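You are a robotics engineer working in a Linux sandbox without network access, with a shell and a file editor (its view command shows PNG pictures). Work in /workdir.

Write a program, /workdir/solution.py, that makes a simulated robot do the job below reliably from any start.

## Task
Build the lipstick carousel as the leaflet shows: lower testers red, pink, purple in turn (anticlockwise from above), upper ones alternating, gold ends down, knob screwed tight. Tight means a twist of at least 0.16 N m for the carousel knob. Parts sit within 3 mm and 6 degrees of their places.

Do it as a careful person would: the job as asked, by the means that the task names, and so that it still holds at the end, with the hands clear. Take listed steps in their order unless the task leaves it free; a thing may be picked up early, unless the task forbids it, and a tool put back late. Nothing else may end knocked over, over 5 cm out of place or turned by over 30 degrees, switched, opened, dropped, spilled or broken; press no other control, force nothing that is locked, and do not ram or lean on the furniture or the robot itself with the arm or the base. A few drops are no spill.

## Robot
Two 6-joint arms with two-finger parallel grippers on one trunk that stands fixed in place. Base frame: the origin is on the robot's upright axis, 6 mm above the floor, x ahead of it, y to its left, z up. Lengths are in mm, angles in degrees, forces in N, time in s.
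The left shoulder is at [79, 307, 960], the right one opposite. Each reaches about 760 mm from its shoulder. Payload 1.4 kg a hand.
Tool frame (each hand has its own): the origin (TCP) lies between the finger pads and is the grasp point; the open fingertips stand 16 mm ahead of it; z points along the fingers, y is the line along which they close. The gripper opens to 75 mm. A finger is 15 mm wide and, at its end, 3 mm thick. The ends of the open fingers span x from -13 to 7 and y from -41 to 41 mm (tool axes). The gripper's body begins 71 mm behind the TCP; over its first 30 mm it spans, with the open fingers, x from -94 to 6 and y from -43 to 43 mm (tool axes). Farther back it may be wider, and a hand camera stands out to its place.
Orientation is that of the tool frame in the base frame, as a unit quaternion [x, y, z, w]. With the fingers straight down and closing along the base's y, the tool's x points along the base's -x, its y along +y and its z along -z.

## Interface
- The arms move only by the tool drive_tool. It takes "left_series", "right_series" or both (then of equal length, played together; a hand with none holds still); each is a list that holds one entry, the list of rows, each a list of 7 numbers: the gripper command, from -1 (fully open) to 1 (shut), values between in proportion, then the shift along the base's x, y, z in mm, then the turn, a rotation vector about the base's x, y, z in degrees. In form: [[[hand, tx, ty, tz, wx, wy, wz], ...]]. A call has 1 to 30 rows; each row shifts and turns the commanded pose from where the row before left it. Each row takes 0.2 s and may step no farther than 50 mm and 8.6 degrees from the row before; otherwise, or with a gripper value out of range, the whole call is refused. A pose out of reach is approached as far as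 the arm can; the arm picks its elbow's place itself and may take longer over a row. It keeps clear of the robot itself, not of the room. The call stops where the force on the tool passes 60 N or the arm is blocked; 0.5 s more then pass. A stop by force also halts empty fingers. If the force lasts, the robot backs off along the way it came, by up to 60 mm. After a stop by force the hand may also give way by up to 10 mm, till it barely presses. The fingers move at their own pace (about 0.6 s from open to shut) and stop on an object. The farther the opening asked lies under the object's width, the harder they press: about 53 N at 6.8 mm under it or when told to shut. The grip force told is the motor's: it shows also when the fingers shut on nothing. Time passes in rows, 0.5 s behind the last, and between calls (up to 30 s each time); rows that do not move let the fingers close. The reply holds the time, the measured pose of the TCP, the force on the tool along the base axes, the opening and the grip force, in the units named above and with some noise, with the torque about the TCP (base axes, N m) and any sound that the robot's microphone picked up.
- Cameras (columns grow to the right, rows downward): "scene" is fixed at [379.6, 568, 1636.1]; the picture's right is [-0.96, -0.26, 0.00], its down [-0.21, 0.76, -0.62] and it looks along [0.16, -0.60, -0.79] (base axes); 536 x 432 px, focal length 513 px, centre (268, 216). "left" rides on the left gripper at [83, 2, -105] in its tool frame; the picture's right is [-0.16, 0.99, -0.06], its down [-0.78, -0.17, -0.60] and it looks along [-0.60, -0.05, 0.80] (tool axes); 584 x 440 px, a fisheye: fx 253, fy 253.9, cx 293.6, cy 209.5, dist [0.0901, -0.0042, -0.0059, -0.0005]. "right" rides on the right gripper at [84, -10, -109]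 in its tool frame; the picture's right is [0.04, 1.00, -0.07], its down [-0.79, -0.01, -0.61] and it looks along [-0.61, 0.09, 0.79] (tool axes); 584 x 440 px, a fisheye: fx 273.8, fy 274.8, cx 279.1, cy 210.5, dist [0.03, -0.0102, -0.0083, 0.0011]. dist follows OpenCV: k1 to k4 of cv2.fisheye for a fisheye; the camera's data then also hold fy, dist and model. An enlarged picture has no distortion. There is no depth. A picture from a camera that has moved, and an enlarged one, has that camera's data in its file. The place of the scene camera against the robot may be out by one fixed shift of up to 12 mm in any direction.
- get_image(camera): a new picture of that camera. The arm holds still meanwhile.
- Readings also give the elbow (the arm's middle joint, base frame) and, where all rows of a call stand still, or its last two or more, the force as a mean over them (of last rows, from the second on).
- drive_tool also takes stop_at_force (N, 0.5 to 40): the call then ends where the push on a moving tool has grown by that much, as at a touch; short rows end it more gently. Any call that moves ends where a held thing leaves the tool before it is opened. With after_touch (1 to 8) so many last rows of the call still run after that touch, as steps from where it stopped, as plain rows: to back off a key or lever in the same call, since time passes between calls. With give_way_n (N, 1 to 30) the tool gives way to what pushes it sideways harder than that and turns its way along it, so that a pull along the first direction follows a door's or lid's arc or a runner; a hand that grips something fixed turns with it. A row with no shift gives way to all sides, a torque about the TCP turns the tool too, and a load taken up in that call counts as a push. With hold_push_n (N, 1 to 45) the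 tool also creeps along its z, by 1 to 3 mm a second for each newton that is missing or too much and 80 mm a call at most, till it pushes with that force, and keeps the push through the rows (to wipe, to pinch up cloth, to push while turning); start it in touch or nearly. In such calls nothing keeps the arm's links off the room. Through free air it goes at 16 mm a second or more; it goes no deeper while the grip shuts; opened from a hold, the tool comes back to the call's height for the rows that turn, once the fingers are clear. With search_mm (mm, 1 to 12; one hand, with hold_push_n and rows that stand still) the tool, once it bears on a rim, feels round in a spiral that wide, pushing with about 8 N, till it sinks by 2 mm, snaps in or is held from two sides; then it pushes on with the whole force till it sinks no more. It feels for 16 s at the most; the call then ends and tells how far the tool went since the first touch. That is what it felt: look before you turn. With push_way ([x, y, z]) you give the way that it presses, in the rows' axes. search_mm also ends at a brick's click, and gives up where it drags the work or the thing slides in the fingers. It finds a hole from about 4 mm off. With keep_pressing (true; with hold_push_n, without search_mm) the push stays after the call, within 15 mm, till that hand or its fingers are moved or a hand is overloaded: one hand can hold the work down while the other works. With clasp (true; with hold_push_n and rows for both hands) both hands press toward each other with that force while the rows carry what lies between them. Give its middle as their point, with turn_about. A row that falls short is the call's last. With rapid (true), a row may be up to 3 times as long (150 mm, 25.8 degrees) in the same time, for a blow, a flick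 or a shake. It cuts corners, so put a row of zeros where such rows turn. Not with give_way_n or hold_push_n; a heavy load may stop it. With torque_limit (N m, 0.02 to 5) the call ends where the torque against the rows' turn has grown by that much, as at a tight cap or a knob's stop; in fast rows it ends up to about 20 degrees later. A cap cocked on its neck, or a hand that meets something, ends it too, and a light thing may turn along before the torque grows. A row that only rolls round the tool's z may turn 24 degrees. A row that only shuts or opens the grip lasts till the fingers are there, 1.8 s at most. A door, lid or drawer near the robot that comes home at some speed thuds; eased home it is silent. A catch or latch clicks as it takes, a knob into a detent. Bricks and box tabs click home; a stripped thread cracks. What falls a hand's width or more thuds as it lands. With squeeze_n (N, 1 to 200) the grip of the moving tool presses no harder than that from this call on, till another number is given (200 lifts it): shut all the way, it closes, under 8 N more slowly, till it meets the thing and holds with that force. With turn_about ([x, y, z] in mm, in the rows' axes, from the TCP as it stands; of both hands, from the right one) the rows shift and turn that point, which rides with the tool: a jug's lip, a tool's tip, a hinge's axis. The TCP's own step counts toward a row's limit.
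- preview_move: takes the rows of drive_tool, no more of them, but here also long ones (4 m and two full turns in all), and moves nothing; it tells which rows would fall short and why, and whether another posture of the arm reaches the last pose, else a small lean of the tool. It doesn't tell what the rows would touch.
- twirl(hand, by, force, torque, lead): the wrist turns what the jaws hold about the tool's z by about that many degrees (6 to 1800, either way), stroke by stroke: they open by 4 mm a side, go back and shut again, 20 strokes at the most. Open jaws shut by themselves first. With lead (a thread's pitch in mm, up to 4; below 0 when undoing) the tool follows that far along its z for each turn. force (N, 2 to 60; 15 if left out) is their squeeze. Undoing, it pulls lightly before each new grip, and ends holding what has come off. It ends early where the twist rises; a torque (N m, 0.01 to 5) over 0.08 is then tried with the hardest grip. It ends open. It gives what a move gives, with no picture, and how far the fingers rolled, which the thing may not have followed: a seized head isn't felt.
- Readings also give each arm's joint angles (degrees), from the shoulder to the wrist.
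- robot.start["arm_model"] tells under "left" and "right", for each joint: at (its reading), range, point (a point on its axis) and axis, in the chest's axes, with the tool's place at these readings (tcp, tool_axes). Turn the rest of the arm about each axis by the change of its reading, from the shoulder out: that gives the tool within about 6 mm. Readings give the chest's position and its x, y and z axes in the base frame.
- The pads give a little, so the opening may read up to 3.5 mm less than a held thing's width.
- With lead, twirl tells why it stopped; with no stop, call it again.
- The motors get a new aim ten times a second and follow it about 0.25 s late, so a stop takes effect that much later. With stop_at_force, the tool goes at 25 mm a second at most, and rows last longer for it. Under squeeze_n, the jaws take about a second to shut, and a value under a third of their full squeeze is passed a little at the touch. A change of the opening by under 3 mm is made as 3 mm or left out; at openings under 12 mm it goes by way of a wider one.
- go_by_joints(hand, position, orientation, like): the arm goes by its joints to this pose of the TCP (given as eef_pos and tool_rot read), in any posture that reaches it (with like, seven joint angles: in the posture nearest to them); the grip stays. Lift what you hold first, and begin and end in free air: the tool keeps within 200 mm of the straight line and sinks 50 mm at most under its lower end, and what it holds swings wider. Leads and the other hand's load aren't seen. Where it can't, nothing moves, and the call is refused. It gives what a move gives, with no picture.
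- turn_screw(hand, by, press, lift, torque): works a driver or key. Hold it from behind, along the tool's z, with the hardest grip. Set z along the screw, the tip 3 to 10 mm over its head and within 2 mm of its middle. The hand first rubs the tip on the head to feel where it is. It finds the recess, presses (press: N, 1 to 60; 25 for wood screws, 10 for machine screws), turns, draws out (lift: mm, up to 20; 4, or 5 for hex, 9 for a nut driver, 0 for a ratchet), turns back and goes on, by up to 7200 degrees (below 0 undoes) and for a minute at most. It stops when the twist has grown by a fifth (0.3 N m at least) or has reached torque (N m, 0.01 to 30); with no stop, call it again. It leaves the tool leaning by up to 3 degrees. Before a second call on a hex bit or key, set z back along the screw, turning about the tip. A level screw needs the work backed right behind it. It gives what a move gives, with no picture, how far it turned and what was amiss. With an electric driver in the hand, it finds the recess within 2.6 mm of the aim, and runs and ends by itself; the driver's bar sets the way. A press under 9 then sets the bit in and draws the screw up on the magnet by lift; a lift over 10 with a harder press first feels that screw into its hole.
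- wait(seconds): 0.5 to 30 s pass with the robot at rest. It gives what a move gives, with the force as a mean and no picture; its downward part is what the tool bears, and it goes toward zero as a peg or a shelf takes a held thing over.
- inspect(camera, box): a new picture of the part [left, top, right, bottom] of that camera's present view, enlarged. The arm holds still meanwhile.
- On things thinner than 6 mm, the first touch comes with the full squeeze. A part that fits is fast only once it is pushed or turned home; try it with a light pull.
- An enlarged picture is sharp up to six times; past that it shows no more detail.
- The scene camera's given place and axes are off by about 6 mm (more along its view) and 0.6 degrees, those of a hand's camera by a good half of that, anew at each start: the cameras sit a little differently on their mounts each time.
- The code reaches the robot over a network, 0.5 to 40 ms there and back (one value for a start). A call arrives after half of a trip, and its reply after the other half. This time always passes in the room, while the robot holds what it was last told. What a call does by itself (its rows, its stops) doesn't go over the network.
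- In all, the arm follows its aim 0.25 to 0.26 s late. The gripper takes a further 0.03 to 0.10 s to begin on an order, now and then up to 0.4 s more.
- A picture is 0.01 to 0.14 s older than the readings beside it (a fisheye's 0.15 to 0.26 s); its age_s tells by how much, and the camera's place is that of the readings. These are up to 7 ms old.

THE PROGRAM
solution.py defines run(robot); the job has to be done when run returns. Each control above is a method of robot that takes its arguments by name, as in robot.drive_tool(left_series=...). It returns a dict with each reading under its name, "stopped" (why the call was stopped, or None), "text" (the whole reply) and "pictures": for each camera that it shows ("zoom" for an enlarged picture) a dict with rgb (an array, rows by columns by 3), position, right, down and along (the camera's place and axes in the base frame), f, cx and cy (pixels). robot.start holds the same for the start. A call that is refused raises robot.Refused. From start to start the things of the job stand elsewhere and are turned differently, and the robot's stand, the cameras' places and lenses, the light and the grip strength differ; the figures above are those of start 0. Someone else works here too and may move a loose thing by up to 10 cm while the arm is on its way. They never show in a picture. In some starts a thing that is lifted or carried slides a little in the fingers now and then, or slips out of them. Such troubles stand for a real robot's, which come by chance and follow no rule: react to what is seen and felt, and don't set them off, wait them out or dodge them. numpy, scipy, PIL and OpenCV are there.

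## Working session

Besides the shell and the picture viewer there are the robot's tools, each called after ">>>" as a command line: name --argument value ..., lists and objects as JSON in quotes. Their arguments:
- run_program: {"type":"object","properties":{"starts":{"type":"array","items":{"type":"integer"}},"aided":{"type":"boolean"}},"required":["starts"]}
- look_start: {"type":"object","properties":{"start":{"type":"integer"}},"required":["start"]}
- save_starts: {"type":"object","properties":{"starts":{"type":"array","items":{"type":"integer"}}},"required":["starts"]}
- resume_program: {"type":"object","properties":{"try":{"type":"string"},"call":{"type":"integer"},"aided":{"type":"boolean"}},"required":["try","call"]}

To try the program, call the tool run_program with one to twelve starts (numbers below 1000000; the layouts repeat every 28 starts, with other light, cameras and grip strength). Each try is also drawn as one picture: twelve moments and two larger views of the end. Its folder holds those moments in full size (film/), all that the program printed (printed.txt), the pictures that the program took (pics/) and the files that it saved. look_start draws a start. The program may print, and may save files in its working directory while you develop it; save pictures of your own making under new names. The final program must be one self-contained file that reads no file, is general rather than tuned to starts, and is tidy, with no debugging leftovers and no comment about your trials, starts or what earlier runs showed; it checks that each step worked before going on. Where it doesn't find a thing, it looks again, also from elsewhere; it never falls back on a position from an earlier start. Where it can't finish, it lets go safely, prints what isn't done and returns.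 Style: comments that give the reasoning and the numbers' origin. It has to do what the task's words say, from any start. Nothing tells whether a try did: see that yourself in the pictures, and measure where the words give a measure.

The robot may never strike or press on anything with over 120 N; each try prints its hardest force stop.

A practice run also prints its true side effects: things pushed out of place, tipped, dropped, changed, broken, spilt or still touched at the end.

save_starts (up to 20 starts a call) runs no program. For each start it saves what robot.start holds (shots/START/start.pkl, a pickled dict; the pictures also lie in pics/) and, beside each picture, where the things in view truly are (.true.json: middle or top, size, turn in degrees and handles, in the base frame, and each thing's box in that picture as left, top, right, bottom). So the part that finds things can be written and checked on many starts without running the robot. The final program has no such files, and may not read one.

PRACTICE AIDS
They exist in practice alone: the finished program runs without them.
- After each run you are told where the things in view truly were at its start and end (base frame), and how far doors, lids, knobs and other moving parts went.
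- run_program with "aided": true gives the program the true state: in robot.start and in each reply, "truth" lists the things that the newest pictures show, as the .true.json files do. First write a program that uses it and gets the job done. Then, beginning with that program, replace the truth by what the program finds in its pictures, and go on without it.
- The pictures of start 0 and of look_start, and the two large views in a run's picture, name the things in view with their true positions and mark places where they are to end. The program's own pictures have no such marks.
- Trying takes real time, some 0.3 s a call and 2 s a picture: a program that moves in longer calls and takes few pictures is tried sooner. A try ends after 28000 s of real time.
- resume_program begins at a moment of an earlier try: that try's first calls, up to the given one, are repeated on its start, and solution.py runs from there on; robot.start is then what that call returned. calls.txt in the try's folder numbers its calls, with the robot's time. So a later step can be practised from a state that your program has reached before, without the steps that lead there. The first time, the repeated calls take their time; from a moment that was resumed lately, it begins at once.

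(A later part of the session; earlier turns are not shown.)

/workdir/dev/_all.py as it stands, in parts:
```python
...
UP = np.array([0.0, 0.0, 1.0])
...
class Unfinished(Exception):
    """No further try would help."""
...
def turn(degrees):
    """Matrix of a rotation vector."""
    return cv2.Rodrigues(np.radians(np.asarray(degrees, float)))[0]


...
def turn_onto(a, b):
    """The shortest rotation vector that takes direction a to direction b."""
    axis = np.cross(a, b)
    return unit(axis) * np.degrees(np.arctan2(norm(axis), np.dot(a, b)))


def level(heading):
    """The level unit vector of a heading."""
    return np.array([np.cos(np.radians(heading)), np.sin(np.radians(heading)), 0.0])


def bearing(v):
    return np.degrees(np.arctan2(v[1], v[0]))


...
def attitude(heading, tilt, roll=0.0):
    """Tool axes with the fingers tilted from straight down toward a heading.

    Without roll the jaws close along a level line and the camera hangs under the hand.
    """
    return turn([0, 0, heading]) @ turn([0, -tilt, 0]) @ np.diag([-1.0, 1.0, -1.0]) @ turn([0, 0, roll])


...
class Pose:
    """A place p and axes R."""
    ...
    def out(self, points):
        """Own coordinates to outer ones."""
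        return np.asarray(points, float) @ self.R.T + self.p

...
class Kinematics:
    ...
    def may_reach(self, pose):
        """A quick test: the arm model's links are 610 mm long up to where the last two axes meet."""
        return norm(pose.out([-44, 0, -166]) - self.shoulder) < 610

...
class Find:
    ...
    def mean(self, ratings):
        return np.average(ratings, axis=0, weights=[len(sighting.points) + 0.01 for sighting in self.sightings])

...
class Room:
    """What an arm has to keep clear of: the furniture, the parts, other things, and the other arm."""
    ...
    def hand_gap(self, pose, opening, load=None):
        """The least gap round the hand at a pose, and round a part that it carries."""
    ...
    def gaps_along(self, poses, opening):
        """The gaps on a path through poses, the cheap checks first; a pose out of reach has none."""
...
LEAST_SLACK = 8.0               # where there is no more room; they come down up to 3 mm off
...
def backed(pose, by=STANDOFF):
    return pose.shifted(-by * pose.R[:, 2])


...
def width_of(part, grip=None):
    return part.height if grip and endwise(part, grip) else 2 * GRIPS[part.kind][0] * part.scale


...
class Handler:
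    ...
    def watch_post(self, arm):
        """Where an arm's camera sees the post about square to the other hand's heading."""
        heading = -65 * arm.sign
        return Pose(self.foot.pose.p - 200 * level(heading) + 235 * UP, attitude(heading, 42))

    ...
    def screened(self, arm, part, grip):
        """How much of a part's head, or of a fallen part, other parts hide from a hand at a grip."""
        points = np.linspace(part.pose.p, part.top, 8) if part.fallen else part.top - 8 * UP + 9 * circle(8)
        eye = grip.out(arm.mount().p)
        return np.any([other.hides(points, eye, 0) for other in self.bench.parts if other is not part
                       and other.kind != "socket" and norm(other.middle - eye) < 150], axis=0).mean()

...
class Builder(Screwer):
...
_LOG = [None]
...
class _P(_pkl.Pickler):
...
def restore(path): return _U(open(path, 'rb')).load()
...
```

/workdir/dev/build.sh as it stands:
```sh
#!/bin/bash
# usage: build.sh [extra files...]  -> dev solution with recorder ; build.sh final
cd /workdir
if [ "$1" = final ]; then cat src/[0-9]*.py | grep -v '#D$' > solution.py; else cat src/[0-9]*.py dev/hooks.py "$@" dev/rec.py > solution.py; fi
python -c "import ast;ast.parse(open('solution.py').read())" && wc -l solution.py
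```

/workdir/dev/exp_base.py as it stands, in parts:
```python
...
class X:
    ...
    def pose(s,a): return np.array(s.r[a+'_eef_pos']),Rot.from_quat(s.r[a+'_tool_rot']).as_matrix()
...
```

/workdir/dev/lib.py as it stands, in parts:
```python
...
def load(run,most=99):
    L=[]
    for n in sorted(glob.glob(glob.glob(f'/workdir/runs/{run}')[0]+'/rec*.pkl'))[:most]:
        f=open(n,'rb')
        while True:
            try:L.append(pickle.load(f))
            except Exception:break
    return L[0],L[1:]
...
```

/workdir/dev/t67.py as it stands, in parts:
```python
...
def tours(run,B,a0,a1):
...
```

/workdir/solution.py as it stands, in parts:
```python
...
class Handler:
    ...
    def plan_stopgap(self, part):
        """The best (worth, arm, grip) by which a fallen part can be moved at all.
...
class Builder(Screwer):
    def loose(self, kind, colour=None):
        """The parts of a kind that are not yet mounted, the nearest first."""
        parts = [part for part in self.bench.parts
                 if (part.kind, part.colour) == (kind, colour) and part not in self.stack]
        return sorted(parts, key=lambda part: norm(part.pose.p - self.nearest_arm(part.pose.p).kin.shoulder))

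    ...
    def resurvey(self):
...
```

View /workdir/dev/a.png

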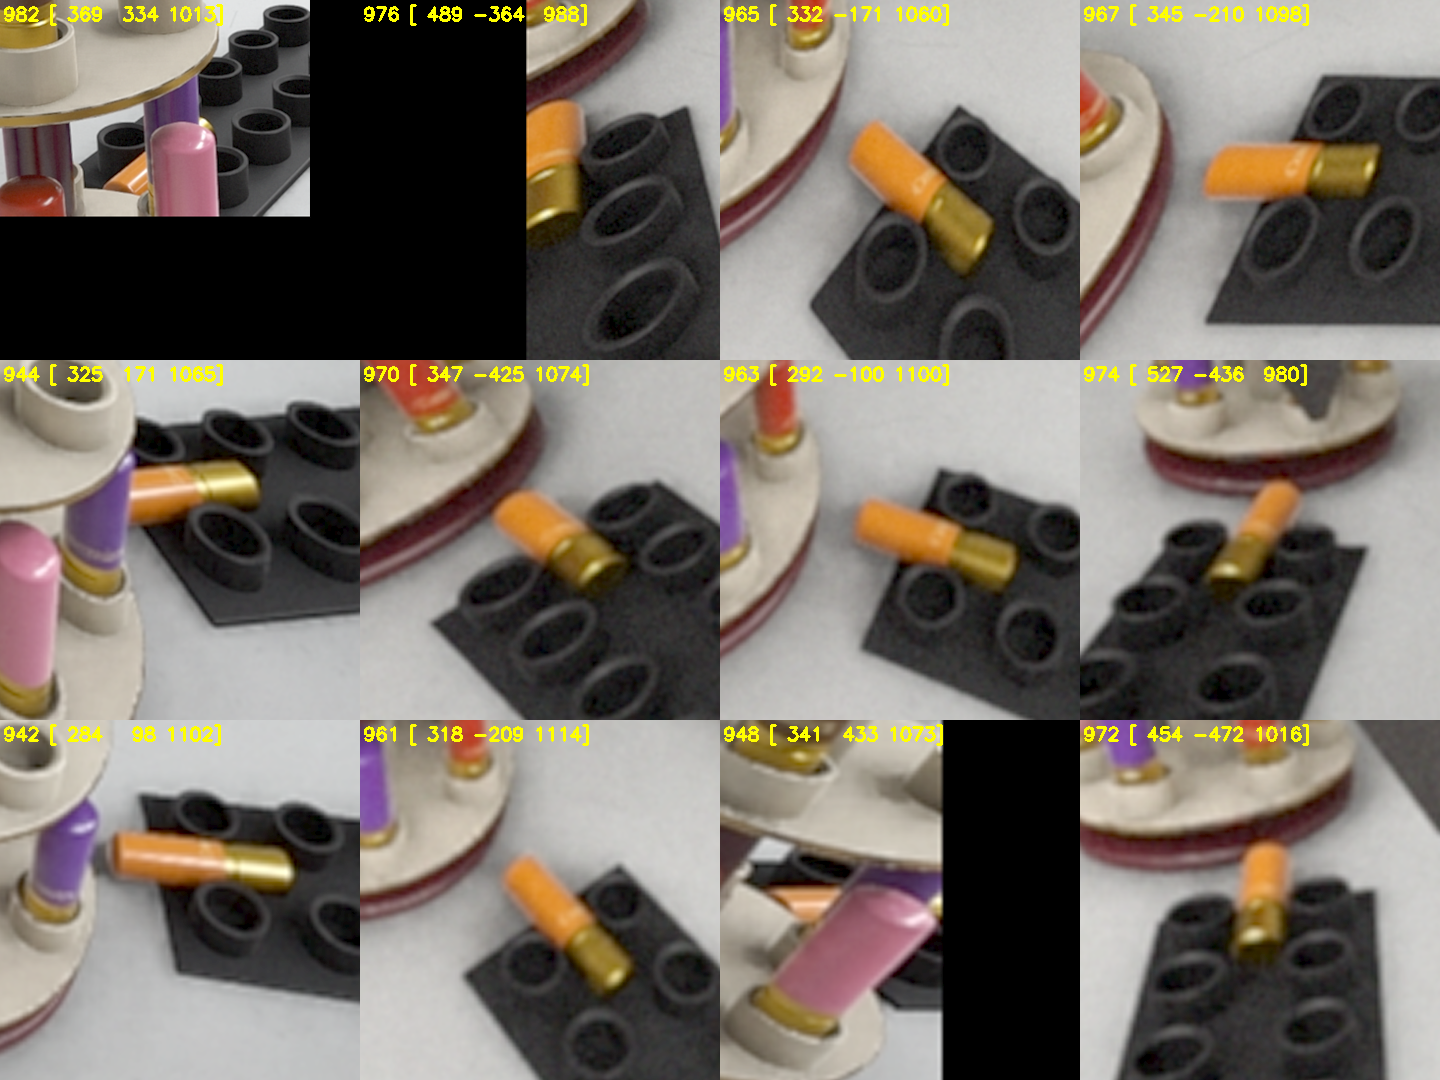

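```bash
cd /workdir; cat > dev/x_stopreach.py <<'E'

_rec=Builder.recover
def _r(self,t,n):
    if n>=2: raise Unfinished('dev stop')
    return _rec(self,t,n)
Builder.recover=_r
_st=Builder.step
Builder.step=lambda s:_st(s) or len(s.stack)>15
E
dev/build.sh dev/x_stopreach.py; cat src/40_arm.py; cat dev/lib.py; ls dev/t6*.py; cat dev/hooks.py
```

```text
2768 solution.py
# --------------------------------------------------------------------------
# Driving an arm by its true pose
# --------------------------------------------------------------------------

# How far (degrees) each joint's command has to lead before friction lets it go, as the
# readings show it; a little on the low side, so that corrections do not overshoot.
FRICTION_LEAD = np.array([0.12, 0.42, 0.2, 0.22, 0.15, 0.15])
# How far each joint gives under a load, in degrees per N m, from the lag that goes with the read force.
GIVE = np.array([0.72, 0.75, 0.77, 6.5, 6.3, 5.7])
FIRST_JOINT = np.eye(6)[0]
BALL = 42.0     # balls of this radius cover the arm's links


class Stopped(Trouble):
    """The robot broke off a move."""


class Arm:
    def __init__(self, robot, side):
        self.robot, self.side = robot, side
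        self.sign = 1 if side == "left" else -1
        self.kin = Kinematics(robot.start, side)
        self.lens = robot.start["pictures"][side]
        self.given_mount = self.kin.tool.inverse() @ camera_pose(self.lens)
        self.seen_mount = self.given_mount
        self.shape = HandShape(self.given_mount)
        self.gains = np.ones(3)
        self.other = None
        self.reading = Reading(self.kin.zero, 0.0, FULL_OPENING)
        self.command, self.grip = self.kin.tool, -1.0
        self.held, self.hold = None, None       # the part in the fingers, and its pose in the tool frame
        self.read(robot.start)

    def read(self, reply):
        """The joints are told to 0.1 degrees only; the TCP's place, told to 0.1 mm, refines them."""
        joints = np.array(reply[self.side + "_joint angles"], float)[JOINTS]
        tool, jacobian = self.kin.jacobian(joints)
        J = jacobian[:3]
        joints += np.linalg.solve(J.T @ J + 10 * np.eye(6), J.T @ (reply[self.side + "_eef_pos"] - tool.p))
        swing = (joints[0] - self.reading.joints[0]) / max(self.kin.errors[PLAY], 0.02)
        self.reading = Reading(joints, np.clip(self.reading.play + swing, -1, 1), reply[self.side + "_opening"])
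        self.force, self.torque = np.array(reply[self.side + "_ft_force"]), np.array(reply[self.side + "_torque"])
        self.refresh()

    def refresh(self):
        self.pose = self.kin.truth(self.reading)
        if self.held:
            self.held.pose = self.pose @ self.hold

    @property
    def opening(self):
        return self.reading.opening

    @property
    def posture(self):
        """The joints' readings, less the play that the first one has taken up."""
        return self.reading.joints - FIRST_JOINT * self.kin.errors[PLAY] * self.reading.play

    def posture_for(self, pose):
        """The elbow-up posture for a pose, and how far it falls short."""
        return self.kin.inverse(pose, np.array([bearing(pose.p - self.kin.shoulder), 35, 60, 25, 90, 0]))

    def balls(self, posture):
        """The middles of balls that cover the forearm and the wrist, and of such as cover the hand."""
        tool, points, axes = self.kin.forward(posture + self.kin.slips(posture, self.kin.errors))
        links = np.vstack([np.linspace(points[2], points[3], 9), (points[3] + points[4]) / 2,
                           points[4] + np.outer([0, 40, 80], axes[4])])
        hand = np.vstack([box((-65, -20), (-22, 22), (-65, -20))[[0, 2, 4, 5, 6, 7]], box((-45, 15, 75), [0], [-115])])
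        return tool, links, tool.out(hand)

    def mount(self, errors=None):
        errors = self.kin.errors if errors is None else errors
        return self.seen_mount.turned(errors[MOUNT][3:], 5 * UP).shifted(errors[MOUNT][:3])

    @property
    def camera(self):
        return self.pose @ self.mount()

    def hand(self):
        return HandAt(self.shape, self.pose, self.opening)

    def fisheye(self, points):
        """Where points show in the camera's whole picture."""
        lens, local = self.lens, self.camera.into(points)
        angle = np.arctan2(norm(local[:, :2]), local[:, 2]).clip(0, 1.3)
        angle = angle * (1 + sum(k * angle ** (2 * i + 2) for i, k in enumerate(lens["dist"])))
        return unit(local[:, :2]) * angle[:, None] * [lens["f"], lens["fy"]] + [lens["cx"], lens["cy"]]

    def look(self, points):
        """An enlarged picture that takes in the points."""
        pixels = self.fisheye(np.asarray(points, float))
        size = np.array(self.lens["rgb"].shape[1::-1])
        # Under a sixth of the width there is no more detail; over 400 pixels the rim is stretched too far.
        half = np.clip(np.ptp(pixels, axis=0).max() / 2 + 20, size[0] / 12, 200)
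        middle = np.clip((pixels.min(axis=0) + pixels.max(axis=0)) / 2, half, size - half)
        frame = [int(v) for v in np.r_[middle - half, middle + half]]
        picture = self.robot.inspect(camera=self.side, box=frame)["pictures"]["zoom"]
        view = View(picture, self.camera, self.gains, [self.hand(), self.other.hand()])
        view.arm, view.reading = self, self.reading
        return view

    def drive(self, commands, **options):
        """Sends the arm through commanded poses, one a row."""
        rows = []
        for command in between([self.command, *commands], 49.0, 8.5):
            rows.append([self.grip, *map(float, np.round(command.minus(self.command), 4))])
            self.command = command
        for first in range(0, len(rows), 30):
            try:
                reply = self.robot.drive_tool(**{self.side + "_series": [rows[first:first + 30]]}, **options)
            except self.robot.Refused as refusal:
                raise Unfinished(f"the robot refused a move: {refusal}") from refusal
            other, resting_at = self.other, self.other.reading.joints
            other.read(reply)
            self.read(reply)
            if reply["stopped"]:        # both hands are now commanded to where they were read at the stop
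                note("STOP", self.side, reply["stopped"], self.pose, self.force)  #D
                self.command, other.command = self.kin.forward(self.reading.joints)[0], other.kin.forward(resting_at)[0]
                raise Stopped(f"the {self.side} arm stopped: {reply['stopped']}")

    def move(self, postures, free=True, **options):
        """Goes through postures, one a row, leading each joint by its friction and the first by its play."""
        joints, play, half_play = self.reading.joints, self.reading.play, self.kin.errors[PLAY]
        commands, way = [], np.zeros(6)
        for posture in postures:
            wanted = posture[0] - (joints[0] - half_play * play)
            if abs(wanted) > 0.02:      # for less than 0.2 mm, crossing the play is not worth it
                play = np.sign(wanted)
            goal = posture + FIRST_JOINT * half_play * play
            way, joints = np.clip(way + (goal - joints) / 0.04, -1, 1), goal
            commands.append(self.kin.forward(joints + way * FRICTION_LEAD)[0])
        # The last row stands still, so that the next picture (0.25 s old) shows the arm at rest.
        commands = [self.command, *commands, commands[-1]]
        try:
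            self.drive(commands[1:], **options)
            miss = joints - self.reading.joints
            note('  move', self.side, len(postures), self.pose, 'miss', miss, 'F', self.force, 'op', self.opening)  #D
            if free and norm(self.force) > 20 and np.abs(miss).max() > 3:       # more than friction and sag make
                raise Stopped(f"the {self.side} arm met something")
        except Stopped as stop:
            if free and "left the tool" not in str(stop):       # back the way it came
                here = self.kin.forward(self.reading.joints)[0]
                self.drive(commands[np.argmin([norm(command.p - here.p) for command in commands])::-1])
            raise
        if free:
            # What is missed in free air is sag under a load, or a command that the robot has changed;
            # up to 0.25 degrees it is mostly chance.
            chance = 0.75 * np.clip(miss, -0.5, 0.5)
            self.command = self.kin.forward(self.reading.joints + chance + way * FRICTION_LEAD)[0]

    def follow(self, poses, pace=12.0, **options):
        """Goes straight from one true pose to the next, by that many mm a row."""
        postures = [self.posture]
        for pose in between([self.pose, *poses], pace, min(7.0, pace / 2)):
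            postures.append(self.kin.inverse(pose, postures[-1])[0])
        self.move(postures[1:], **options)

    def nudge(self, point, shift, **options):
        """Shifts a point of the tool by a few mm.

        Each joint that moves comes to rest a little at random, so only the shoulder and two
        wrist joints move; the others are commanded to where they stick.
        """
        _, points, axes = self.kin.forward(self.kin.true_joints(self.reading, self.kin.errors))
        moving = [1, 3, 4]
        slopes = np.radians(np.cross(axes[moving], point - points[moving])).T
        shifts = np.linspace(0, shift, int(norm(shift) / 3) + 2)[1:]
        steps = np.zeros((len(shifts), 6))
        steps[:, moving] = np.linalg.solve(slopes.T @ slopes + 0.1 * np.eye(3), slopes.T @ shifts.T).T
        self.move(self.posture + steps, **options)

    def bear(self, poses, forces, **options):
        """Goes through true poses, one a row, and pushes straight down with these forces.

        A command that merely lies lower would make the soft wrist skid forward, so each
        joint is led by what it gives under its own share of the load.
        """
        posture, commands = self.posture, []
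        for pose, force in zip(poses, forces):
            posture = self.kin.inverse(pose, posture)[0]
            levers = np.degrees(self.kin.jacobian(posture + self.kin.slips(posture, self.kin.errors))[1][2]) / 1000
            lead = -GIVE * levers * force
            room = np.abs(np.where(lead < 0, *self.kin.limits.T) - posture) - 1.5
            commands.append(posture + lead / max(1.0, np.max(np.abs(lead) / np.maximum(room, 0.1))))
        self.move(commands, free=False, **options)

    def set_fingers(self, opening, **options):
        self.grip = float(np.clip(1 - 2 * opening / FULL_OPENING, -1, 1))
        self.drive([self.command], **options)

    def open_wide(self):
        if self.grip > -1:
            self.set_fingers(FULL_OPENING)

    def take(self, part):
        self.held, self.hold = part, self.pose.inverse() @ part.pose


def camera_pose(picture):
    return Pose(picture["position"], turn(turn_of(np.c_[picture["right"], picture["down"], picture["along"]])))


def between(poses, shift, angle):
    """Poses along straight legs, no farther apart than that; the first is left out."""
    steps = []
    for a, b in zip(poses, poses[1:]):
        gap = b.minus(a)
        count = int(max(norm(gap[:3]) / shift, norm(gap[3:]) / angle)) + 1
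        steps += [a.plus(gap * (i + 1) / count) for i in range(count)]
    return steps


import os
os.environ['OPENBLAS_NUM_THREADS']='1'
import glob,os,sys
_src=''.join(open(f).read() for f in sorted(glob.glob('/workdir/src/[0-9]*.py'))+['/workdir/dev/hooks.py'])
if open('/workdir/dev/_all.py').read()!=_src:
    _t='/workdir/dev/_all%d'%os.getpid();open(_t,'w').write(_src);os.replace(_t,'/workdir/dev/_all.py')
from _all import *
import _all as S
import pickle,json,time
np.set_printoptions(precision=2,suppress=True,linewidth=160)
def truth(s):
    T={}
    for c in('scene','left','right'):
        for t in json.load(open(f'/workdir/shots/{s}/pics/000_{c}.true.json'))['things']:
            T[(t['name'],tuple(t['centre']))]=t
    return list(T.values())
def mont(ims,n,path='/workdir/dev/a.png',sz=None):
    H=max(i.shape[0] for i in ims);W=max(i.shape[1] for i in ims);o=[]
    for i in ims:
        c=np.zeros((H,W,3),np.uint8);c[:i.shape[0],:i.shape[1]]=i
        if sz: c=cv2.resize(c,(sz,sz*H//W),interpolation=cv2.INTER_AREA)
        o.append(c)
    while len(o)%n:o.append(np.zeros_like(o[0]))
    cv2.imwrite(path,np.vstack([np.hstack(o[i:i+n]) for i in range(0,len(o),n)]))
def rd_of(l,play=0):
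    a=l['cam'];r=l['r'];return Reading(Pose(r[a+'_eef_pos'],Rotation.from_quat(r[a+'_tool_rot']).as_matrix()),np.array(r[a+'_joint angles'])[JOINTS],play,r[a+'_opening'])
def cam_of(p): return Pose(p['position'],turn(turn_of(np.c_[p['right'],p['down'],p['along']])))
def load(run,most=99):
    L=[]
    for n in sorted(glob.glob(glob.glob(f'/workdir/runs/{run}')[0]+'/rec*.pkl'))[:most]:
        f=open(n,'rb')
        while True:
            try:L.append(pickle.load(f))
            except Exception:break
    return L[0],L[1:]
def survey_views(run,n=None):
    "rebuild the views of a recorded run"
    st,L=load(run,1 if n==18 else 99)
    class R: start=st
    rb=R();B=Bench(rb);V=[]
    for name,k,r in L:
        if name=='inspect':
            if k['camera']=='scene': continue
            rb.inspect=lambda **k:r;a=getattr(B,k['camera']);V.append(a.look(a.camera.out([[0,0,1]])))
            if len(V)==n:break
        elif name!='get_image':
            for a in B.arms:a.read(r)
    return st,B,V
KN={'carousel foot':'foot','thrust ring':'ring','large carousel plate':'large plate','small carousel plate':'small plate','spacer tube':'spacer','sign drum':'drum','carousel knob':'knob'}
def tname(t): return KN.get(t['name'],t['name'].replace('lipstick ',''))
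def compare(B,T,quiet=False):
    P=[];Q=[];miss=[]
    for t in T:
        c=[p for p in B.parts if str(p)==tname(t) and norm(p.middle-t['centre'])<32]
        if c:P.append(c[0].middle);Q.append(t['centre'])
        else: miss.append((tname(t),t['centre']))
    P=np.array(P);Q=np.array(Q);p=P-P.mean(0);q=Q-Q.mean(0);R=Rotation.align_vectors(p,q)[0];q=R.apply(q);k=(p*q).sum()/(q*q).sum()
    return f"shift {P.mean(0)-Q.mean(0)} turn {R.as_rotvec(degrees=True)} stretch {k:.4f} res {(p-k*q).std(0)} MISS {miss}"
def measures(run):
    "recorded measure() calls, rebuilt with the present classes"
    T,out=pickle.load(open('/tmp/m_%s.pkl'%run,'rb'))
    for e in out:
        parts=[]
        for d in e['parts']:
            p=Part(d['kind'],Pose(*d['pose']),d['scale'],d['colour']);p.sunk=d['sunk'];parts.append(p)
        views=[]
        for d in e['views']:
            v=View(d['pic'],Pose(*d['pose']),d['gains'],[HandAt(HandShape(Pose(*m)),Pose(*p),o) for m,p,o in d['hands']]);v.spread=d['spread'];views.append(v)
        B={}
        for i,(p,steps) in e['beliefs'].items():
            b=Belief(Pose(*p),1,1);b.steps=steps;B[parts[i]]=b
        yield e,views,B,parts

def fix(b,f):
    p,R=pickle.load(open('/workdir/dev/edges.pkl','rb'))[f.split('/')[-2]];b.bench.edge=Pose([p[0],0,b.bench.table],R);return b
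dev/t6.py
dev/t60.py
dev/t61.py
dev/t62.py
dev/t63.py
dev/t64.py
dev/t65.py
dev/t66.py
dev/t67.py
dev/t68.py


# ---------------- development hooks (not in the final program) ----------------
def tilt_of(axes): return np.degrees(np.arctan2(-axes[2, 0], -axes[2, 2]))
_LOG = [None]
def _fmt(a):
    if isinstance(a, (float, np.floating)): return '%.2f' % a
    if isinstance(a, Pose): return '<%s h%.1f t%.1f>' % (np.round(a.p, 1), heading_of(a.R), tilt_of(a.R))
    if isinstance(a, (tuple, list)): return '(' + ' '.join(map(_fmt, a)) + ')'
    if isinstance(a, np.ndarray): return '[' + ' '.join('%.2f' % v for v in a.ravel()) + ']'
    return str(a)
def note(*a):
    r = globals().get('REC')
    if _LOG[0] is not False: print(('%d:' % r.n) if r else '', *map(_fmt, a), file=_LOG[0], flush=True)
def draw(view,sightings,text='',k=1,gamma=0.75):
    im=cv2.resize((255*(view.rgb[:,:,::-1]/255)**gamma).astype(np.uint8),None,fx=k,fy=k,interpolation=cv2.INTER_CUBIC)
    for s in sightings:
        if not len(s.points) or s.view is not view: continue
        px=view.project(s.places());ok=(s.strength>0)&(np.abs(s.misses())<1.8*s.tolerance)
        for p,o in zip(px,ok): cv2.circle(im,tuple(int(v) for v in np.clip(((p+.5)*k-.5)*16,-1e6,1e6)),18,(0,255,0) if o else (255,80,0),-1,cv2.LINE_AA,4)
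    im=np.ascontiguousarray(im[::-1,::-1])
    cv2.putText(im,text,(3,20),0,0.7,(0,0,0),4);cv2.putText(im,text,(3,20),0,0.7,(0,255,255),2)
    return im
def show(tag, views, sightings):
    r = globals().get('REC')
    if r:
        for i, v in enumerate(views):
            cv2.imwrite('d_%04d_%d_%s.jpg' % (r.n, i, tag.replace(' ', '_')), draw(v, sightings, '%d %s' % (r.n, tag)))
_KN={'carousel foot':'foot','thrust ring':'ring','large carousel plate':'large plate','small carousel plate':'small plate','spacer tube':'spacer','sign drum':'drum','carousel knob':'knob'}
def check(*parts):
    r = globals().get('REC')
    for p in parts:
        c = [t for t in (getattr(r, 'truth', None) or []) if _KN.get(t['name'], t['name'].replace('lipstick ', '')) == str(p)]
        if c:
            t = min(c, key=lambda t: norm(p.middle - t['centre']))
            note('     TRUTH', p, t['centre'], 'tilt', t['tilt'], 'yaw', t['yaw'], 'est-true', p.middle - t['centre'], 'lean', p.lean)
import pickle as _pkl
class _P(_pkl.Pickler):
    def persistent_id(s, o):
        if isinstance(o, type) and globals().get(o.__name__) is o and o.__module__ == __name__: return 'c:' + o.__name__
        if o is globals().get('REC', 0.5): return 'robot'
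        if isinstance(o, Shape): return 's:' + [k for k, v in SHAPES.items() if v is o][0]
class _U(_pkl.Unpickler):
    def persistent_load(s, k): return globals().get('REC') if k == 'robot' else SHAPES[k[2:]] if k[0] == 's' else globals()[k[2:]]
def checkpoint(b):
    r = globals().get('REC')
    if r:
        with open('ck_%d.pkl' % r.n, 'wb') as f: _P(f).dump(b)
        note('CHECKPOINT', r.last['clock'])
def restore(path): return _U(open(path, 'rb')).load()
def knob_truth():
    d = {t['name']: t for t in getattr(globals().get('REC'), 'truth', None) or []}
    f, n = d.get('carousel foot'), d.get('carousel knob')
    return (f['centre'], f['yaw'], f['tilt'], 'rel', (n['yaw'] - f['yaw']) % 360) if f and n else ''
```

>>> run_program --starts '[155]' --aided true

```text
start 155: the program ran to its end; ended at 670 s after 515 calls; force stops 0; side effects: none; picture: runs/051_start155/film.png
truly, at the start (base frame, mm): carousel foot middle [499.0, 31.0, 858.0], turned -78.0 degrees; thrust ring middle [692.0, 51.0, 751.0], turned -91.0 degrees; thrust ring middle [606.0, 388.0, 751.0], turned -91.0 degrees; large carousel plate middle [463.0, 202.0, 765.0], turned -96.0 degrees; spacer tube middle [491.0, 369.0, 772.0], turned -103.0 degrees; small carousel plate middle [641.0, 283.0, 765.0], turned -80.0 degrees; sign drum middle [678.0, -98.0, 770.0], turned -84.0 degrees; red lipstick tester middle [433.0, -217.0, 786.0], turned 58.0 degrees; pink lipstick tester middle [490.0, -188.0, 786.0], turned 16.0 degrees; purple lipstick tester middle [469.0, -93.0, 786.0], turned -160.0 degrees; red lipstick tester middle [514.0, -106.0, 786.0], turned -44.0 degrees; pink lipstick tester middle [457.0, -134.0, 786.0], turned -77.0 degrees; purple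 lipstick tester middle [466.0, -271.0, 786.0], turned 174.0 degrees; orange lipstick tester middle [502.0, -147.0, 786.0], turned 17.0 degrees; brown lipstick tester middle [445.0, -175.0, 786.0], turned -109.0 degrees; orange lipstick tester middle [421.0, -258.0, 786.0], turned -41.0 degrees
truly, at the end (base frame, mm): carousel foot middle [499.0, 31.0, 858.0], turned -78.0 degrees; thrust ring middle [499.0, 31.0, 866.0], turned -99.0 degrees; thrust ring middle [499.0, 31.0, 769.0], turned -125.0 degrees; large carousel plate middle [499.0, 31.0, 792.0], turned 116.0 degrees; spacer tube middle [499.0, 31.0, 836.0], turned -136.0 degrees; small carousel plate middle [499.0, 31.0, 889.0], turned 115.0 degrees; sign drum middle [678.0, -98.0, 770.0], turned -84.0 degrees; red lipstick tester middle [477.0, 79.0, 814.0], turned -53.0 degrees; pink lipstick tester middle [447.0, 35.0, 814.0], turned 45.0 degrees; purple lipstick tester middle [469.0, -13.0, 814.0], turned -95.0 degrees; red lipstick tester middle [522.0, -17.0, 814.0], turned 37.0 degrees; pink lipstick tester middle [553.0, 27.0, 814.0], turned 105.0 degrees; purple lipstick tester middle [530.0, 75.0, 814.0], turned 78.0 degrees; orange lipstick tester middle [459.0, 46.0, 911.0], turned 39.0 degrees; brown lipstick tester middle [515.0, 71.0, 911.0], turned 126.0 degrees; orange lipstick tester middle [540.0, 15.0, 911.0], turned 146.0 degrees
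real 1183 cpu 99 MB 364
```

```bash
cd /workdir; cp final_v3.py solution.py; ls runs/051_start155 | grep ck_ | tr '\n' ' '; cat src/10_kin.py | sed -n 1,128p; cd dev; cat > t69.py <<'E'
from t67 import *
c=sorted(glob.glob('/workdir/runs/051_start155/ck_*'),key=lambda s:int(s.split('_')[-1][:-4]))
b=restore(c[-1]);B=b.bench;b.part=b.loose('tester','orange')[0];print(b.part.pose.p,B.table,B.scale)
V=tours('050_start155',B,541,585);print(len(V))
B.steady_tour=lambda:V
B.settle=lambda r,*a:max(r,key=lambda x:x[0])[1]
try:b.resurvey()
except Exception as e:print(repr(e))
del B.steady_tour,B.settle
p=b.part;print(p.middle,p.axis)
print([ (s.pose.p-p.middle).round(1) for s in b.loose('socket')])
with open('/tmp/aisle.pkl','wb') as f:S._P(f).dump(b)
for b.side in (0,24,-24): print(b.plan_stopgap(p))
E
timeout 550 python t69.py 2>&1 | grep -v " find " | tail -30
```

```text
ck_125.pkl ck_151.pkl ck_187.pkl ck_225.pkl ck_255.pkl ck_287.pkl ck_319.pkl ck_343.pkl ck_365.pkl ck_390.pkl ck_431.pkl ck_44.pkl ck_472.pkl ck_68.pkl ck_97.pkl # --------------------------------------------------------------------------
# An arm's kinematics, and how far its readings are from the truth
# --------------------------------------------------------------------------

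JOINTS = [0, 1, 3, 4, 5, 6]      # the third of the seven listed joints is a dummy

# The unknowns of one arm, with their usual values and spreads: six joint offsets
# (the brief's 2 to 6 degrees, mostly in the wrist), sag in degrees per N m of the
# two big joints and of two wrist joints, half the play of the first joint, the
# camera's shift and turn about the fingertips (the shift is small once the
# fingers were seen; the turn is the brief's), and the rest of the arm's trim.
ERROR_MEAN = np.r_[np.zeros(6), 0.06, 0.025, 0.3, 0.95, 0.11, np.zeros(12)]
ERROR_SPREAD = np.r_[0.2, 0.7, 0.8, 3.0, 2.0, 3.0, 0.025, 0.02, 0.15, 0.3, 0.03,
                     [0.2] * 3, [0.35] * 3, [1.2] * 3, [0.25] * 3]
PLAY, MOUNT, TRIM = 10, slice(11, 17), slice(17, 23)


class Reading:
    """What one arm reads at one moment, and to which side its first joint's play lies."""

    def __init__(self, joints, play, opening):
        self.joints, self.play, self.opening = joints, play, opening


class Kinematics:
    def __init__(self, start, side):
        model, chest = start["arm_model"][side], np.array(start["chest position"])
        self.zero = np.array(model["at"])[JOINTS]
        self.limits = np.array(model["range"], float)[JOINTS]
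        self.points = np.array(model["point"])[JOINTS] + chest
        self.axes = unit(np.array(model["axis"])[JOINTS])
        self.tool = Pose(np.array(model["tcp"]) + chest, turn(turn_of(np.array(model["tool_axes"]).T)))
        self.shoulder = np.r_[self.points[0, :2], self.points[1, 2]]
        upper, fore = self.points[2] - self.points[1], self.points[3] - self.points[2]
        self.straight = self.zero[2] - norm(turn_onto(upper, fore))
        # The readings are trimmed so that, with the fingers down, the TCP's place is right on
        # average (hence the brief's few millimetres at several degrees).  The trim is the rigid
        # step that best undoes the joints' errors there, and nearly linear in them.
        self.middle = np.array([400, self.shoulder[1], 840])
        places = self.middle + box((-120, 0, 70), (-150, 0, 150), (-60, 60))
        postures = [self.solve(Pose(place, attitude(0, 0)), self.zero)[0] for place in places]
        moved = np.vstack([self.jacobian(joints)[1][:3] @ self.slip_slopes(joints) for joints in postures])
        rigid = np.vstack([self.carried(place)[:3] for place in places])
        self.trim = -np.linalg.lstsq(rigid, moved, rcond=None)[0]
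        self.errors = ERROR_MEAN.copy()

    def forward(self, joints):
        """The tool's pose, and a point and the axis of each joint."""
        R, t = np.eye(3), np.zeros(3)
        points, axes = np.empty((6, 3)), np.empty((6, 3))
        for i, (point, axis) in enumerate(zip(self.points, self.axes)):
            points[i], axes[i] = R @ point + t, R @ axis
            R = R @ turn(axis * (joints[i] - self.zero[i]))
            t = points[i] - R @ point
        return Pose(t, R) @ self.tool, points, axes

    def jacobian(self, joints):
        """The tool's pose, and its step per degree of each joint."""
        tool, points, axes = self.forward(joints)
        return tool, np.vstack([np.radians(np.cross(axes, tool.p - points)).T, axes.T])

    def carried(self, place):
        """The step at a place per step of the work space's middle."""
        slopes = np.eye(6)
        slopes[:3, 3:] = np.radians(np.cross(np.eye(3), place - self.middle)).T
        return slopes

    def slip_slopes(self, joints):
        """Each joint's slip per unit of the six offsets and the four sags."""
        tool, points, axes = self.forward(joints)
        # Rough link masses (kg) are enough: the fitted sag takes up their scale.
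        masses = np.array([1.0, 1.0, 0.4, 0.4, 0.7])
        centres = np.array([(points[1] + points[2]) / 2, (points[2] + points[3]) / 2,
                            points[4], points[5], tool.out([-40, 0, -95])])
        slopes = np.eye(6, PLAY)
        for j in range(1, 5):
            lever = masses[j - 1:] @ (centres[j - 1:] - points[j])
            slopes[j, 5 + j] = 9.81e-3 * (axes[j, 1] * lever[0] - axes[j, 0] * lever[1])
        return slopes

    def slips(self, joints, errors):
        """True minus read joint angles, apart from the play."""
        tool, jacobian = self.jacobian(joints)
        trim = np.linalg.solve(jacobian, self.carried(tool.p) @ (self.trim @ errors[:PLAY] + errors[TRIM]))
        # A stretched arm cannot take the whole trim: its elbow yields by +9 or -12 degrees (measured by camera).
        return self.slip_slopes(joints) @ errors[:PLAY] + trim / max(1.0, trim[2] / 9, -trim[2] / 12)

    def true_joints(self, reading, errors):
        return reading.joints + self.slips(reading.joints, errors) - np.eye(6)[0] * errors[PLAY] * reading.play

    def truth(self, reading, errors=None):
        """Where the tool really is."""
        return self.forward(self.true_joints(reading, self.errors if errors is None else errors))[0]

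    def solve(self, goal, joints, limits=None):
        """Damped Newton steps to the joint angles for a pose; also tells how far it falls short."""
        limits = self.limits if limits is None else limits
        weights = np.r_[1, 1, 1, 5, 5, 5]        # a degree counts like 5 mm
        for _ in range(30):
            joints = np.clip(joints, *limits.T)
            tool, jacobian = self.jacobian(joints)
            miss, J = goal.minus(tool) * weights, jacobian * weights[:, None]
            for _ in range(2):      # a joint that presses on its limit is left out
                step = np.linalg.solve(J.T @ J + 0.01 * np.eye(6), J.T @ miss)
                J[:, joints == np.where(step < 0, *limits.T)] = 0
            if norm(miss) < 0.03 or np.abs(step).max() < 0.002:
                break
            joints = joints + step * min(1.0, 20.0 / np.abs(step).max())
        return joints, norm(miss)

    def may_reach(self, pose):
        """A quick test: the arm model's links are 610 mm long up to where the last two axes meet."""
        return norm(pose.out([-44, 0, -166]) - self.shoulder) < 610

    def inverse(self, goal, joints):
        """The joint readings at which the tool truly has a pose, and how far it falls short."""
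        for _ in range(8):
            slips = self.slips(joints, self.errors)
            limits = self.limits + [2, -2] + slips[:, None]
            # The robot keeps its elbow 8 degrees short of straight; 2 more are spared, as at every limit.
            limits[2, 0] = self.straight + max(10 + slips[2], 7)
            true, short = self.solve(goal, joints + slips, limits)
            before, joints = joints, true - slips
            if np.abs(joints - before).max() < 0.1:
                break
        return joints, short


[ 503.   -147.57  749.77] 746.3953618247078 1.0133347658461145
0
 stack 0.00 0.00 [0.00 0.00 0.00 0.00 0.00 0.00]
   candidate drum [677.96 -98.69 769.66] 0.00 0.00 0.00
   candidate orange tester [503.00 -147.57 785.23] 0.00 0.00 0.00
   candidate knob [671.05 -165.14 757.48] 0.00 0.00 0.00
 again drum ([677.96 -98.69 769.66] [-0.00 -0.00 1.00] None)
 again orange tester ([503.00 -147.57 785.23] [0.00 0.00 1.00] None)
 again knob ([671.05 -165.14 757.48] [-0.00 -0.00 1.00] None)
[ 503.   -147.57  785.23] [0. 0. 1.]
[array([ -82.5, -110.8,  -38.8]), array([-70.3, -70.3, -38.8]), array([-58.3, -28.2, -38.8]), array([ -36.3, -125.9,  -38.8]), array([-25.8, -83.6, -38.8]), array([-47.2,  12.9, -38.8]), array([-13.1, -41.9, -38.8]), array([-34.3,  55.1, -38.8]), array([  0. ,   0. , -38.8]), array([ 10.2,  41.1, -38.8])]
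 waist orange tester [503.00 -147.57 785.23] [0.00 0.00 1.00] 6.00 right <[ 499.2 -147.6  797.2] h0.7 t20.0> False
(np.float64(6.0), <_all.Arm object at 0x7f3f6f20da90>, <_all.Pose object at 0x7f3f6edd8950>)
 waist orange tester [503.00 -147.57 785.23] [0.00 0.00 1.00] 4.62 right <[ 493.7 -147.7  793.7] h0.7 t50.0> False
(np.float64(4.62), <_all.Arm object at 0x7f3f6f20da90>, <_all.Pose object at 0x7f3f6ed9cfb0>)
 waist orange tester [503.00 -147.57 785.23] [0.00 0.00 1.00] 4.53 right <[ 502.4 -147.6  797.7] h0.7 t5.0> False
(np.float64(4.529999999999999), <_all.Arm object at 0x7f3f6f20da90>, <_all.Pose object at 0x7f3f6eda5610>)
```

```bash
cd /workdir/dev; python - <<'E'
import glob,json
o=[]
for f in sorted(glob.glob('/workdir/runs/050_start155/pics/*zoom.json'),key=lambda f:int(f.split('/')[-1].split('_')[0])):
    n=int(f.split('/')[-1].split('_')[0]);c=json.load(open(f))
    o.append((n,round(c['f'])))
print(o[:20],o[-160:-100])
E
```

```text
[(6, 222), (8, 222), (11, 222), (13, 222), (16, 222), (18, 222), (21, 222), (23, 222), (26, 222), (32, 231), (34, 231), (36, 231), (39, 231), (41, 231), (44, 231), (46, 231), (48, 231), (51, 231), (59, 1376), (61, 1188)] [(599, 222), (601, 222), (603, 222), (605, 222), (607, 222), (614, 231), (616, 231), (618, 231), (620, 231), (622, 231), (624, 231), (626, 231), (628, 231), (630, 231), (635, 1118), (636, 1124), (637, 511), (643, 222), (645, 222), (647, 222), (649, 222), (651, 222), (653, 222), (655, 222), (657, 222), (659, 222), (664, 231), (666, 231), (668, 231), (671, 231), (673, 231), (675, 231), (677, 231), (679, 231), (681, 231), (686, 1118), (687, 1124), (688, 511), (693, 222), (696, 222), (698, 222), (700, 222), (702, 222), (704, 222), (706, 222), (708, 222), (710, 222), (715, 231), (717, 231), (719, 231), (721, 231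), (723, 231), (725, 231), (727, 231), (729, 231), (731, 231), (737, 1116), (738, 1124), (739, 511), (744, 222)]
```

```bash
cd /workdir/dev; sed -i "s/541,585/643,681/" t69.py; timeout 550 python t69.py 2>&1 | grep -v " find " | tail -16; python - <<'E'
from lib import *
b=restore('/tmp/aisle.pkl');print(b.bench.right.kin.limits)
E
```

```text
   candidate orange tester [547.46 -403.93 813.95] 0.48 0.27 0.27
   candidate orange tester [740.25 -3.09 814.80] 0.21 0.22 0.22
   candidate orange tester [516.50 -409.43 813.72] 0.10 0.18 0.18
   candidate orange tester [496.92 -71.29 813.29] 0.46 0.16 0.16
   candidate orange tester [518.29 -409.21 814.63] 0.35 0.21 0.21
   candidate orange tester [693.81 117.52 813.47] 0.35 0.13 0.13
   candidate orange tester [542.12 46.17 909.44] 0.47 0.71 0.71
 again orange tester ([542.12 46.17 909.44] [0.00 0.01 1.00] None)
[542.12  46.17 909.44] [0.   0.01 1.  ]
[array([ -82.5, -111.1, -163. ]), array([ -34.3,   54.8, -163. ]), array([ -70.3,  -70.5, -163. ]), array([ -36.3, -126.2, -163. ]), array([ -47.3,   12.6, -163. ]), array([ -58.3,  -28.5, -163. ]), array([ -25.9,  -83.9, -163. ]), array([  10.1,   40.8, -163. ]), array([  -0. ,   -0.3, -163. ]), array([ -13.2,  -42.2, -163. ])]
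 waist orange tester [542.12 46.17 909.44] [0.00 0.01 1.00] 3.30 left <[541.4  52.9 920. ] h-84.0 t35.0> False
(np.float64(3.3), <_all.Arm object at 0x7f42ec6c8590>, <_all.Pose object at 0x7f42ec7691f0>)
 waist orange tester [542.12 46.17 909.44] [0.00 0.01 1.00] 4.17 left <[541.   53.4 943.2] h-99.0 t35.0> False
(np.float64(4.166227789972293), <_all.Arm object at 0x7f42ec6c8590>, <_all.Pose object at 0x7f42e920fef0>)
 waist orange tester [542.12 46.17 909.44] [0.00 0.01 1.00] 4.45 left <[540.1  49.4 944.9] h81.0 t-10.0> False
(np.float64(4.45233985206656), <_all.Arm object at 0x7f42ec6c8590>, <_all.Pose object at 0x7f42ec762990>)
[[-148.  173.]
 [ -88.  118.]
 [   2.  175.]
 [ -88.   88.]
 [   2.  178.]
 [-118.  118.]]
```

```bash
cd /workdir/dev; cat > t70.py <<'E'
from lib import *
S._LOG[0]=False
def cks(run): return sorted(glob.glob('/workdir/runs/%s/ck_*'%run),key=lambda s:int(s.split('_')[-1][:-4]))
def rack(b):
    P=np.array([s.pose.p for s in b.loose('socket')]);m=P.mean(0);u=np.linalg.svd(P-m)[2][0];u=u*np.sign(u[1]);return m,u,np.cross(UP,u)
def lay(b,p,mid,axis):
    p.pose=Pose(mid-axis*p.height/2,turn(turn_onto(UP,axis)));p.sunk=-1
if __name__=='__main__':
  b=restore(cks('051_start155')[-1]);B=b.bench;p=b.part=b.loose('tester','orange')[0]
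  m,u,v=rack(b);print(m,u,(np.array([494,-93,760])-m)@u)
  rng=np.random.default_rng(0)
  for s in (91,70,50,30,10,-10,-60,-91):
    lay(b,p,m+s*u+13.4*B.scale*UP,u);out=[]
    old=b.plan_stopgap(p)[0]
    for arm in B.arms:
        room=Room(B,arm,rival=b.watch_post(arm.other))
        for _ in range(2500):
            angle,shift,roll,tilt,up=rng.choice([0,180])+rng.uniform(-1,1),rng.uniform(-29,29),rng.uniform(-1,1),rng.uniform(-40,65),rng.choice([0,2])
            heading = bearing(p.axis) + angle
            axes = turn(roll * level(heading)) @ attitude(heading, tilt)
            grip = Pose(p.middle + shift * p.axis - axes @ [0.5, 0, 12.5]+up*UP, axes)
            g=room.hand_gap(grip,width_of(p)+LEAST_SLACK)
            if g>-1.5 and arm.kin.may_reach(grip):
                g=min(room.gaps_along([grip,backed(grip)],width_of(p)+LEAST_SLACK))
                if g!=0: out.append((round(g,1),arm.side,round(angle),round(shift),round(tilt),up,round(b.screened(arm,p,grip),1)))
    print(s,'old',old)
    for o in sorted(out,reverse=True)[:4]:print('   ',*o)
    for o in sorted([o for o in out if o[5]==0],reverse=True)[:2]:print('   ',*o)
E
timeout 550 python t70.py
```

```text
[ 467.25 -182.72  746.4 ] [0.27 0.96 0.  ] 93.61104003555684
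91 old -0.3589573266384418
    3.9 right 0 25 45 2 0.0
    3.6 right 0 29 48 2 0.0
    3.1 right -1 28 42 2 0.0
    3.0 right 0 25 48 2 0.0
    2.8 right -1 26 44 0 0.0
    2.5 right -1 23 39 0 0.0
70 old -20.0
    2.5 right 1 -4 22 2 0.0
    2.3 right 0 -4 31 2 0.0
    2.3 right 0 -5 26 2 0.0
    2.3 right -1 -5 23 2 0.0
    1.5 right 0 -6 10 0 0.0
    1.5 right -1 -4 32 0 0.0
50 old -20.0
    2.2 right -1 16 29 2 0.0
    2.0 right 1 15 32 2 0.0
    2.0 right 0 15 13 2 0.0
    1.7 right 1 17 34 0 0.0
    1.7 right 1 17 34 0 0.0
    1.4 right 0 15 13 0 0.0
30 old -20.0
    2.1 right 1 -10 2 2 0.0
    2.0 right 0 -10 13 2 0.0
    1.9 right 0 -10 9 2 0.0
    1.8 right 0 -11 3 2 0.0
    1.5 right 1 -9 20 0 0.0
    1.3 right 0 -10 14 0 0.0
10 old -20.0
    1.8 right 1 12 25 2 0.0
    1.8 right 0 10 18 2 0.0
    1.7 right 1 11 24 2 0.0
    1.7 right -1 10 3 2 0.0
    1.3 right 1 11 16 0 0.0
    1.3 right 1 9 9 0 0.0
-10 old -20.0
    2.0 right 0 -14 9 2 0.0
    2.0 right 0 -14 8 2 0.0
    2.0 right -1 -11 16 2 0.0
    2.0 right -1 -14 6 2 0.0
    1.8 right 1 -13 16 0 0.0
    1.8 right 1 -13 16 0 0.0
-60 old -20.0
    2.0 right 1 -6 20 2 0.0
    2.0 right 0 -4 35 2 0.0
    2.0 right 0 -4 32 2 0.0
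    1.9 right 1 -7 15 2 0.0
    1.6 right 0 -5 21 0 0.0
    1.5 right -1 -6 21 0 0.0
-91 old 3.775233037895924
    4.1 right 0 -25 23 2 0.0
    4.0 right 181 -23 8 0 0.0
    4.0 right 181 -24 22 2 0.0
    4.0 right 181 -24 -10 2 0.0
    4.0 right 181 -23 8 0 0.0
    4.0 right 180 -20 8 0 0.0
```

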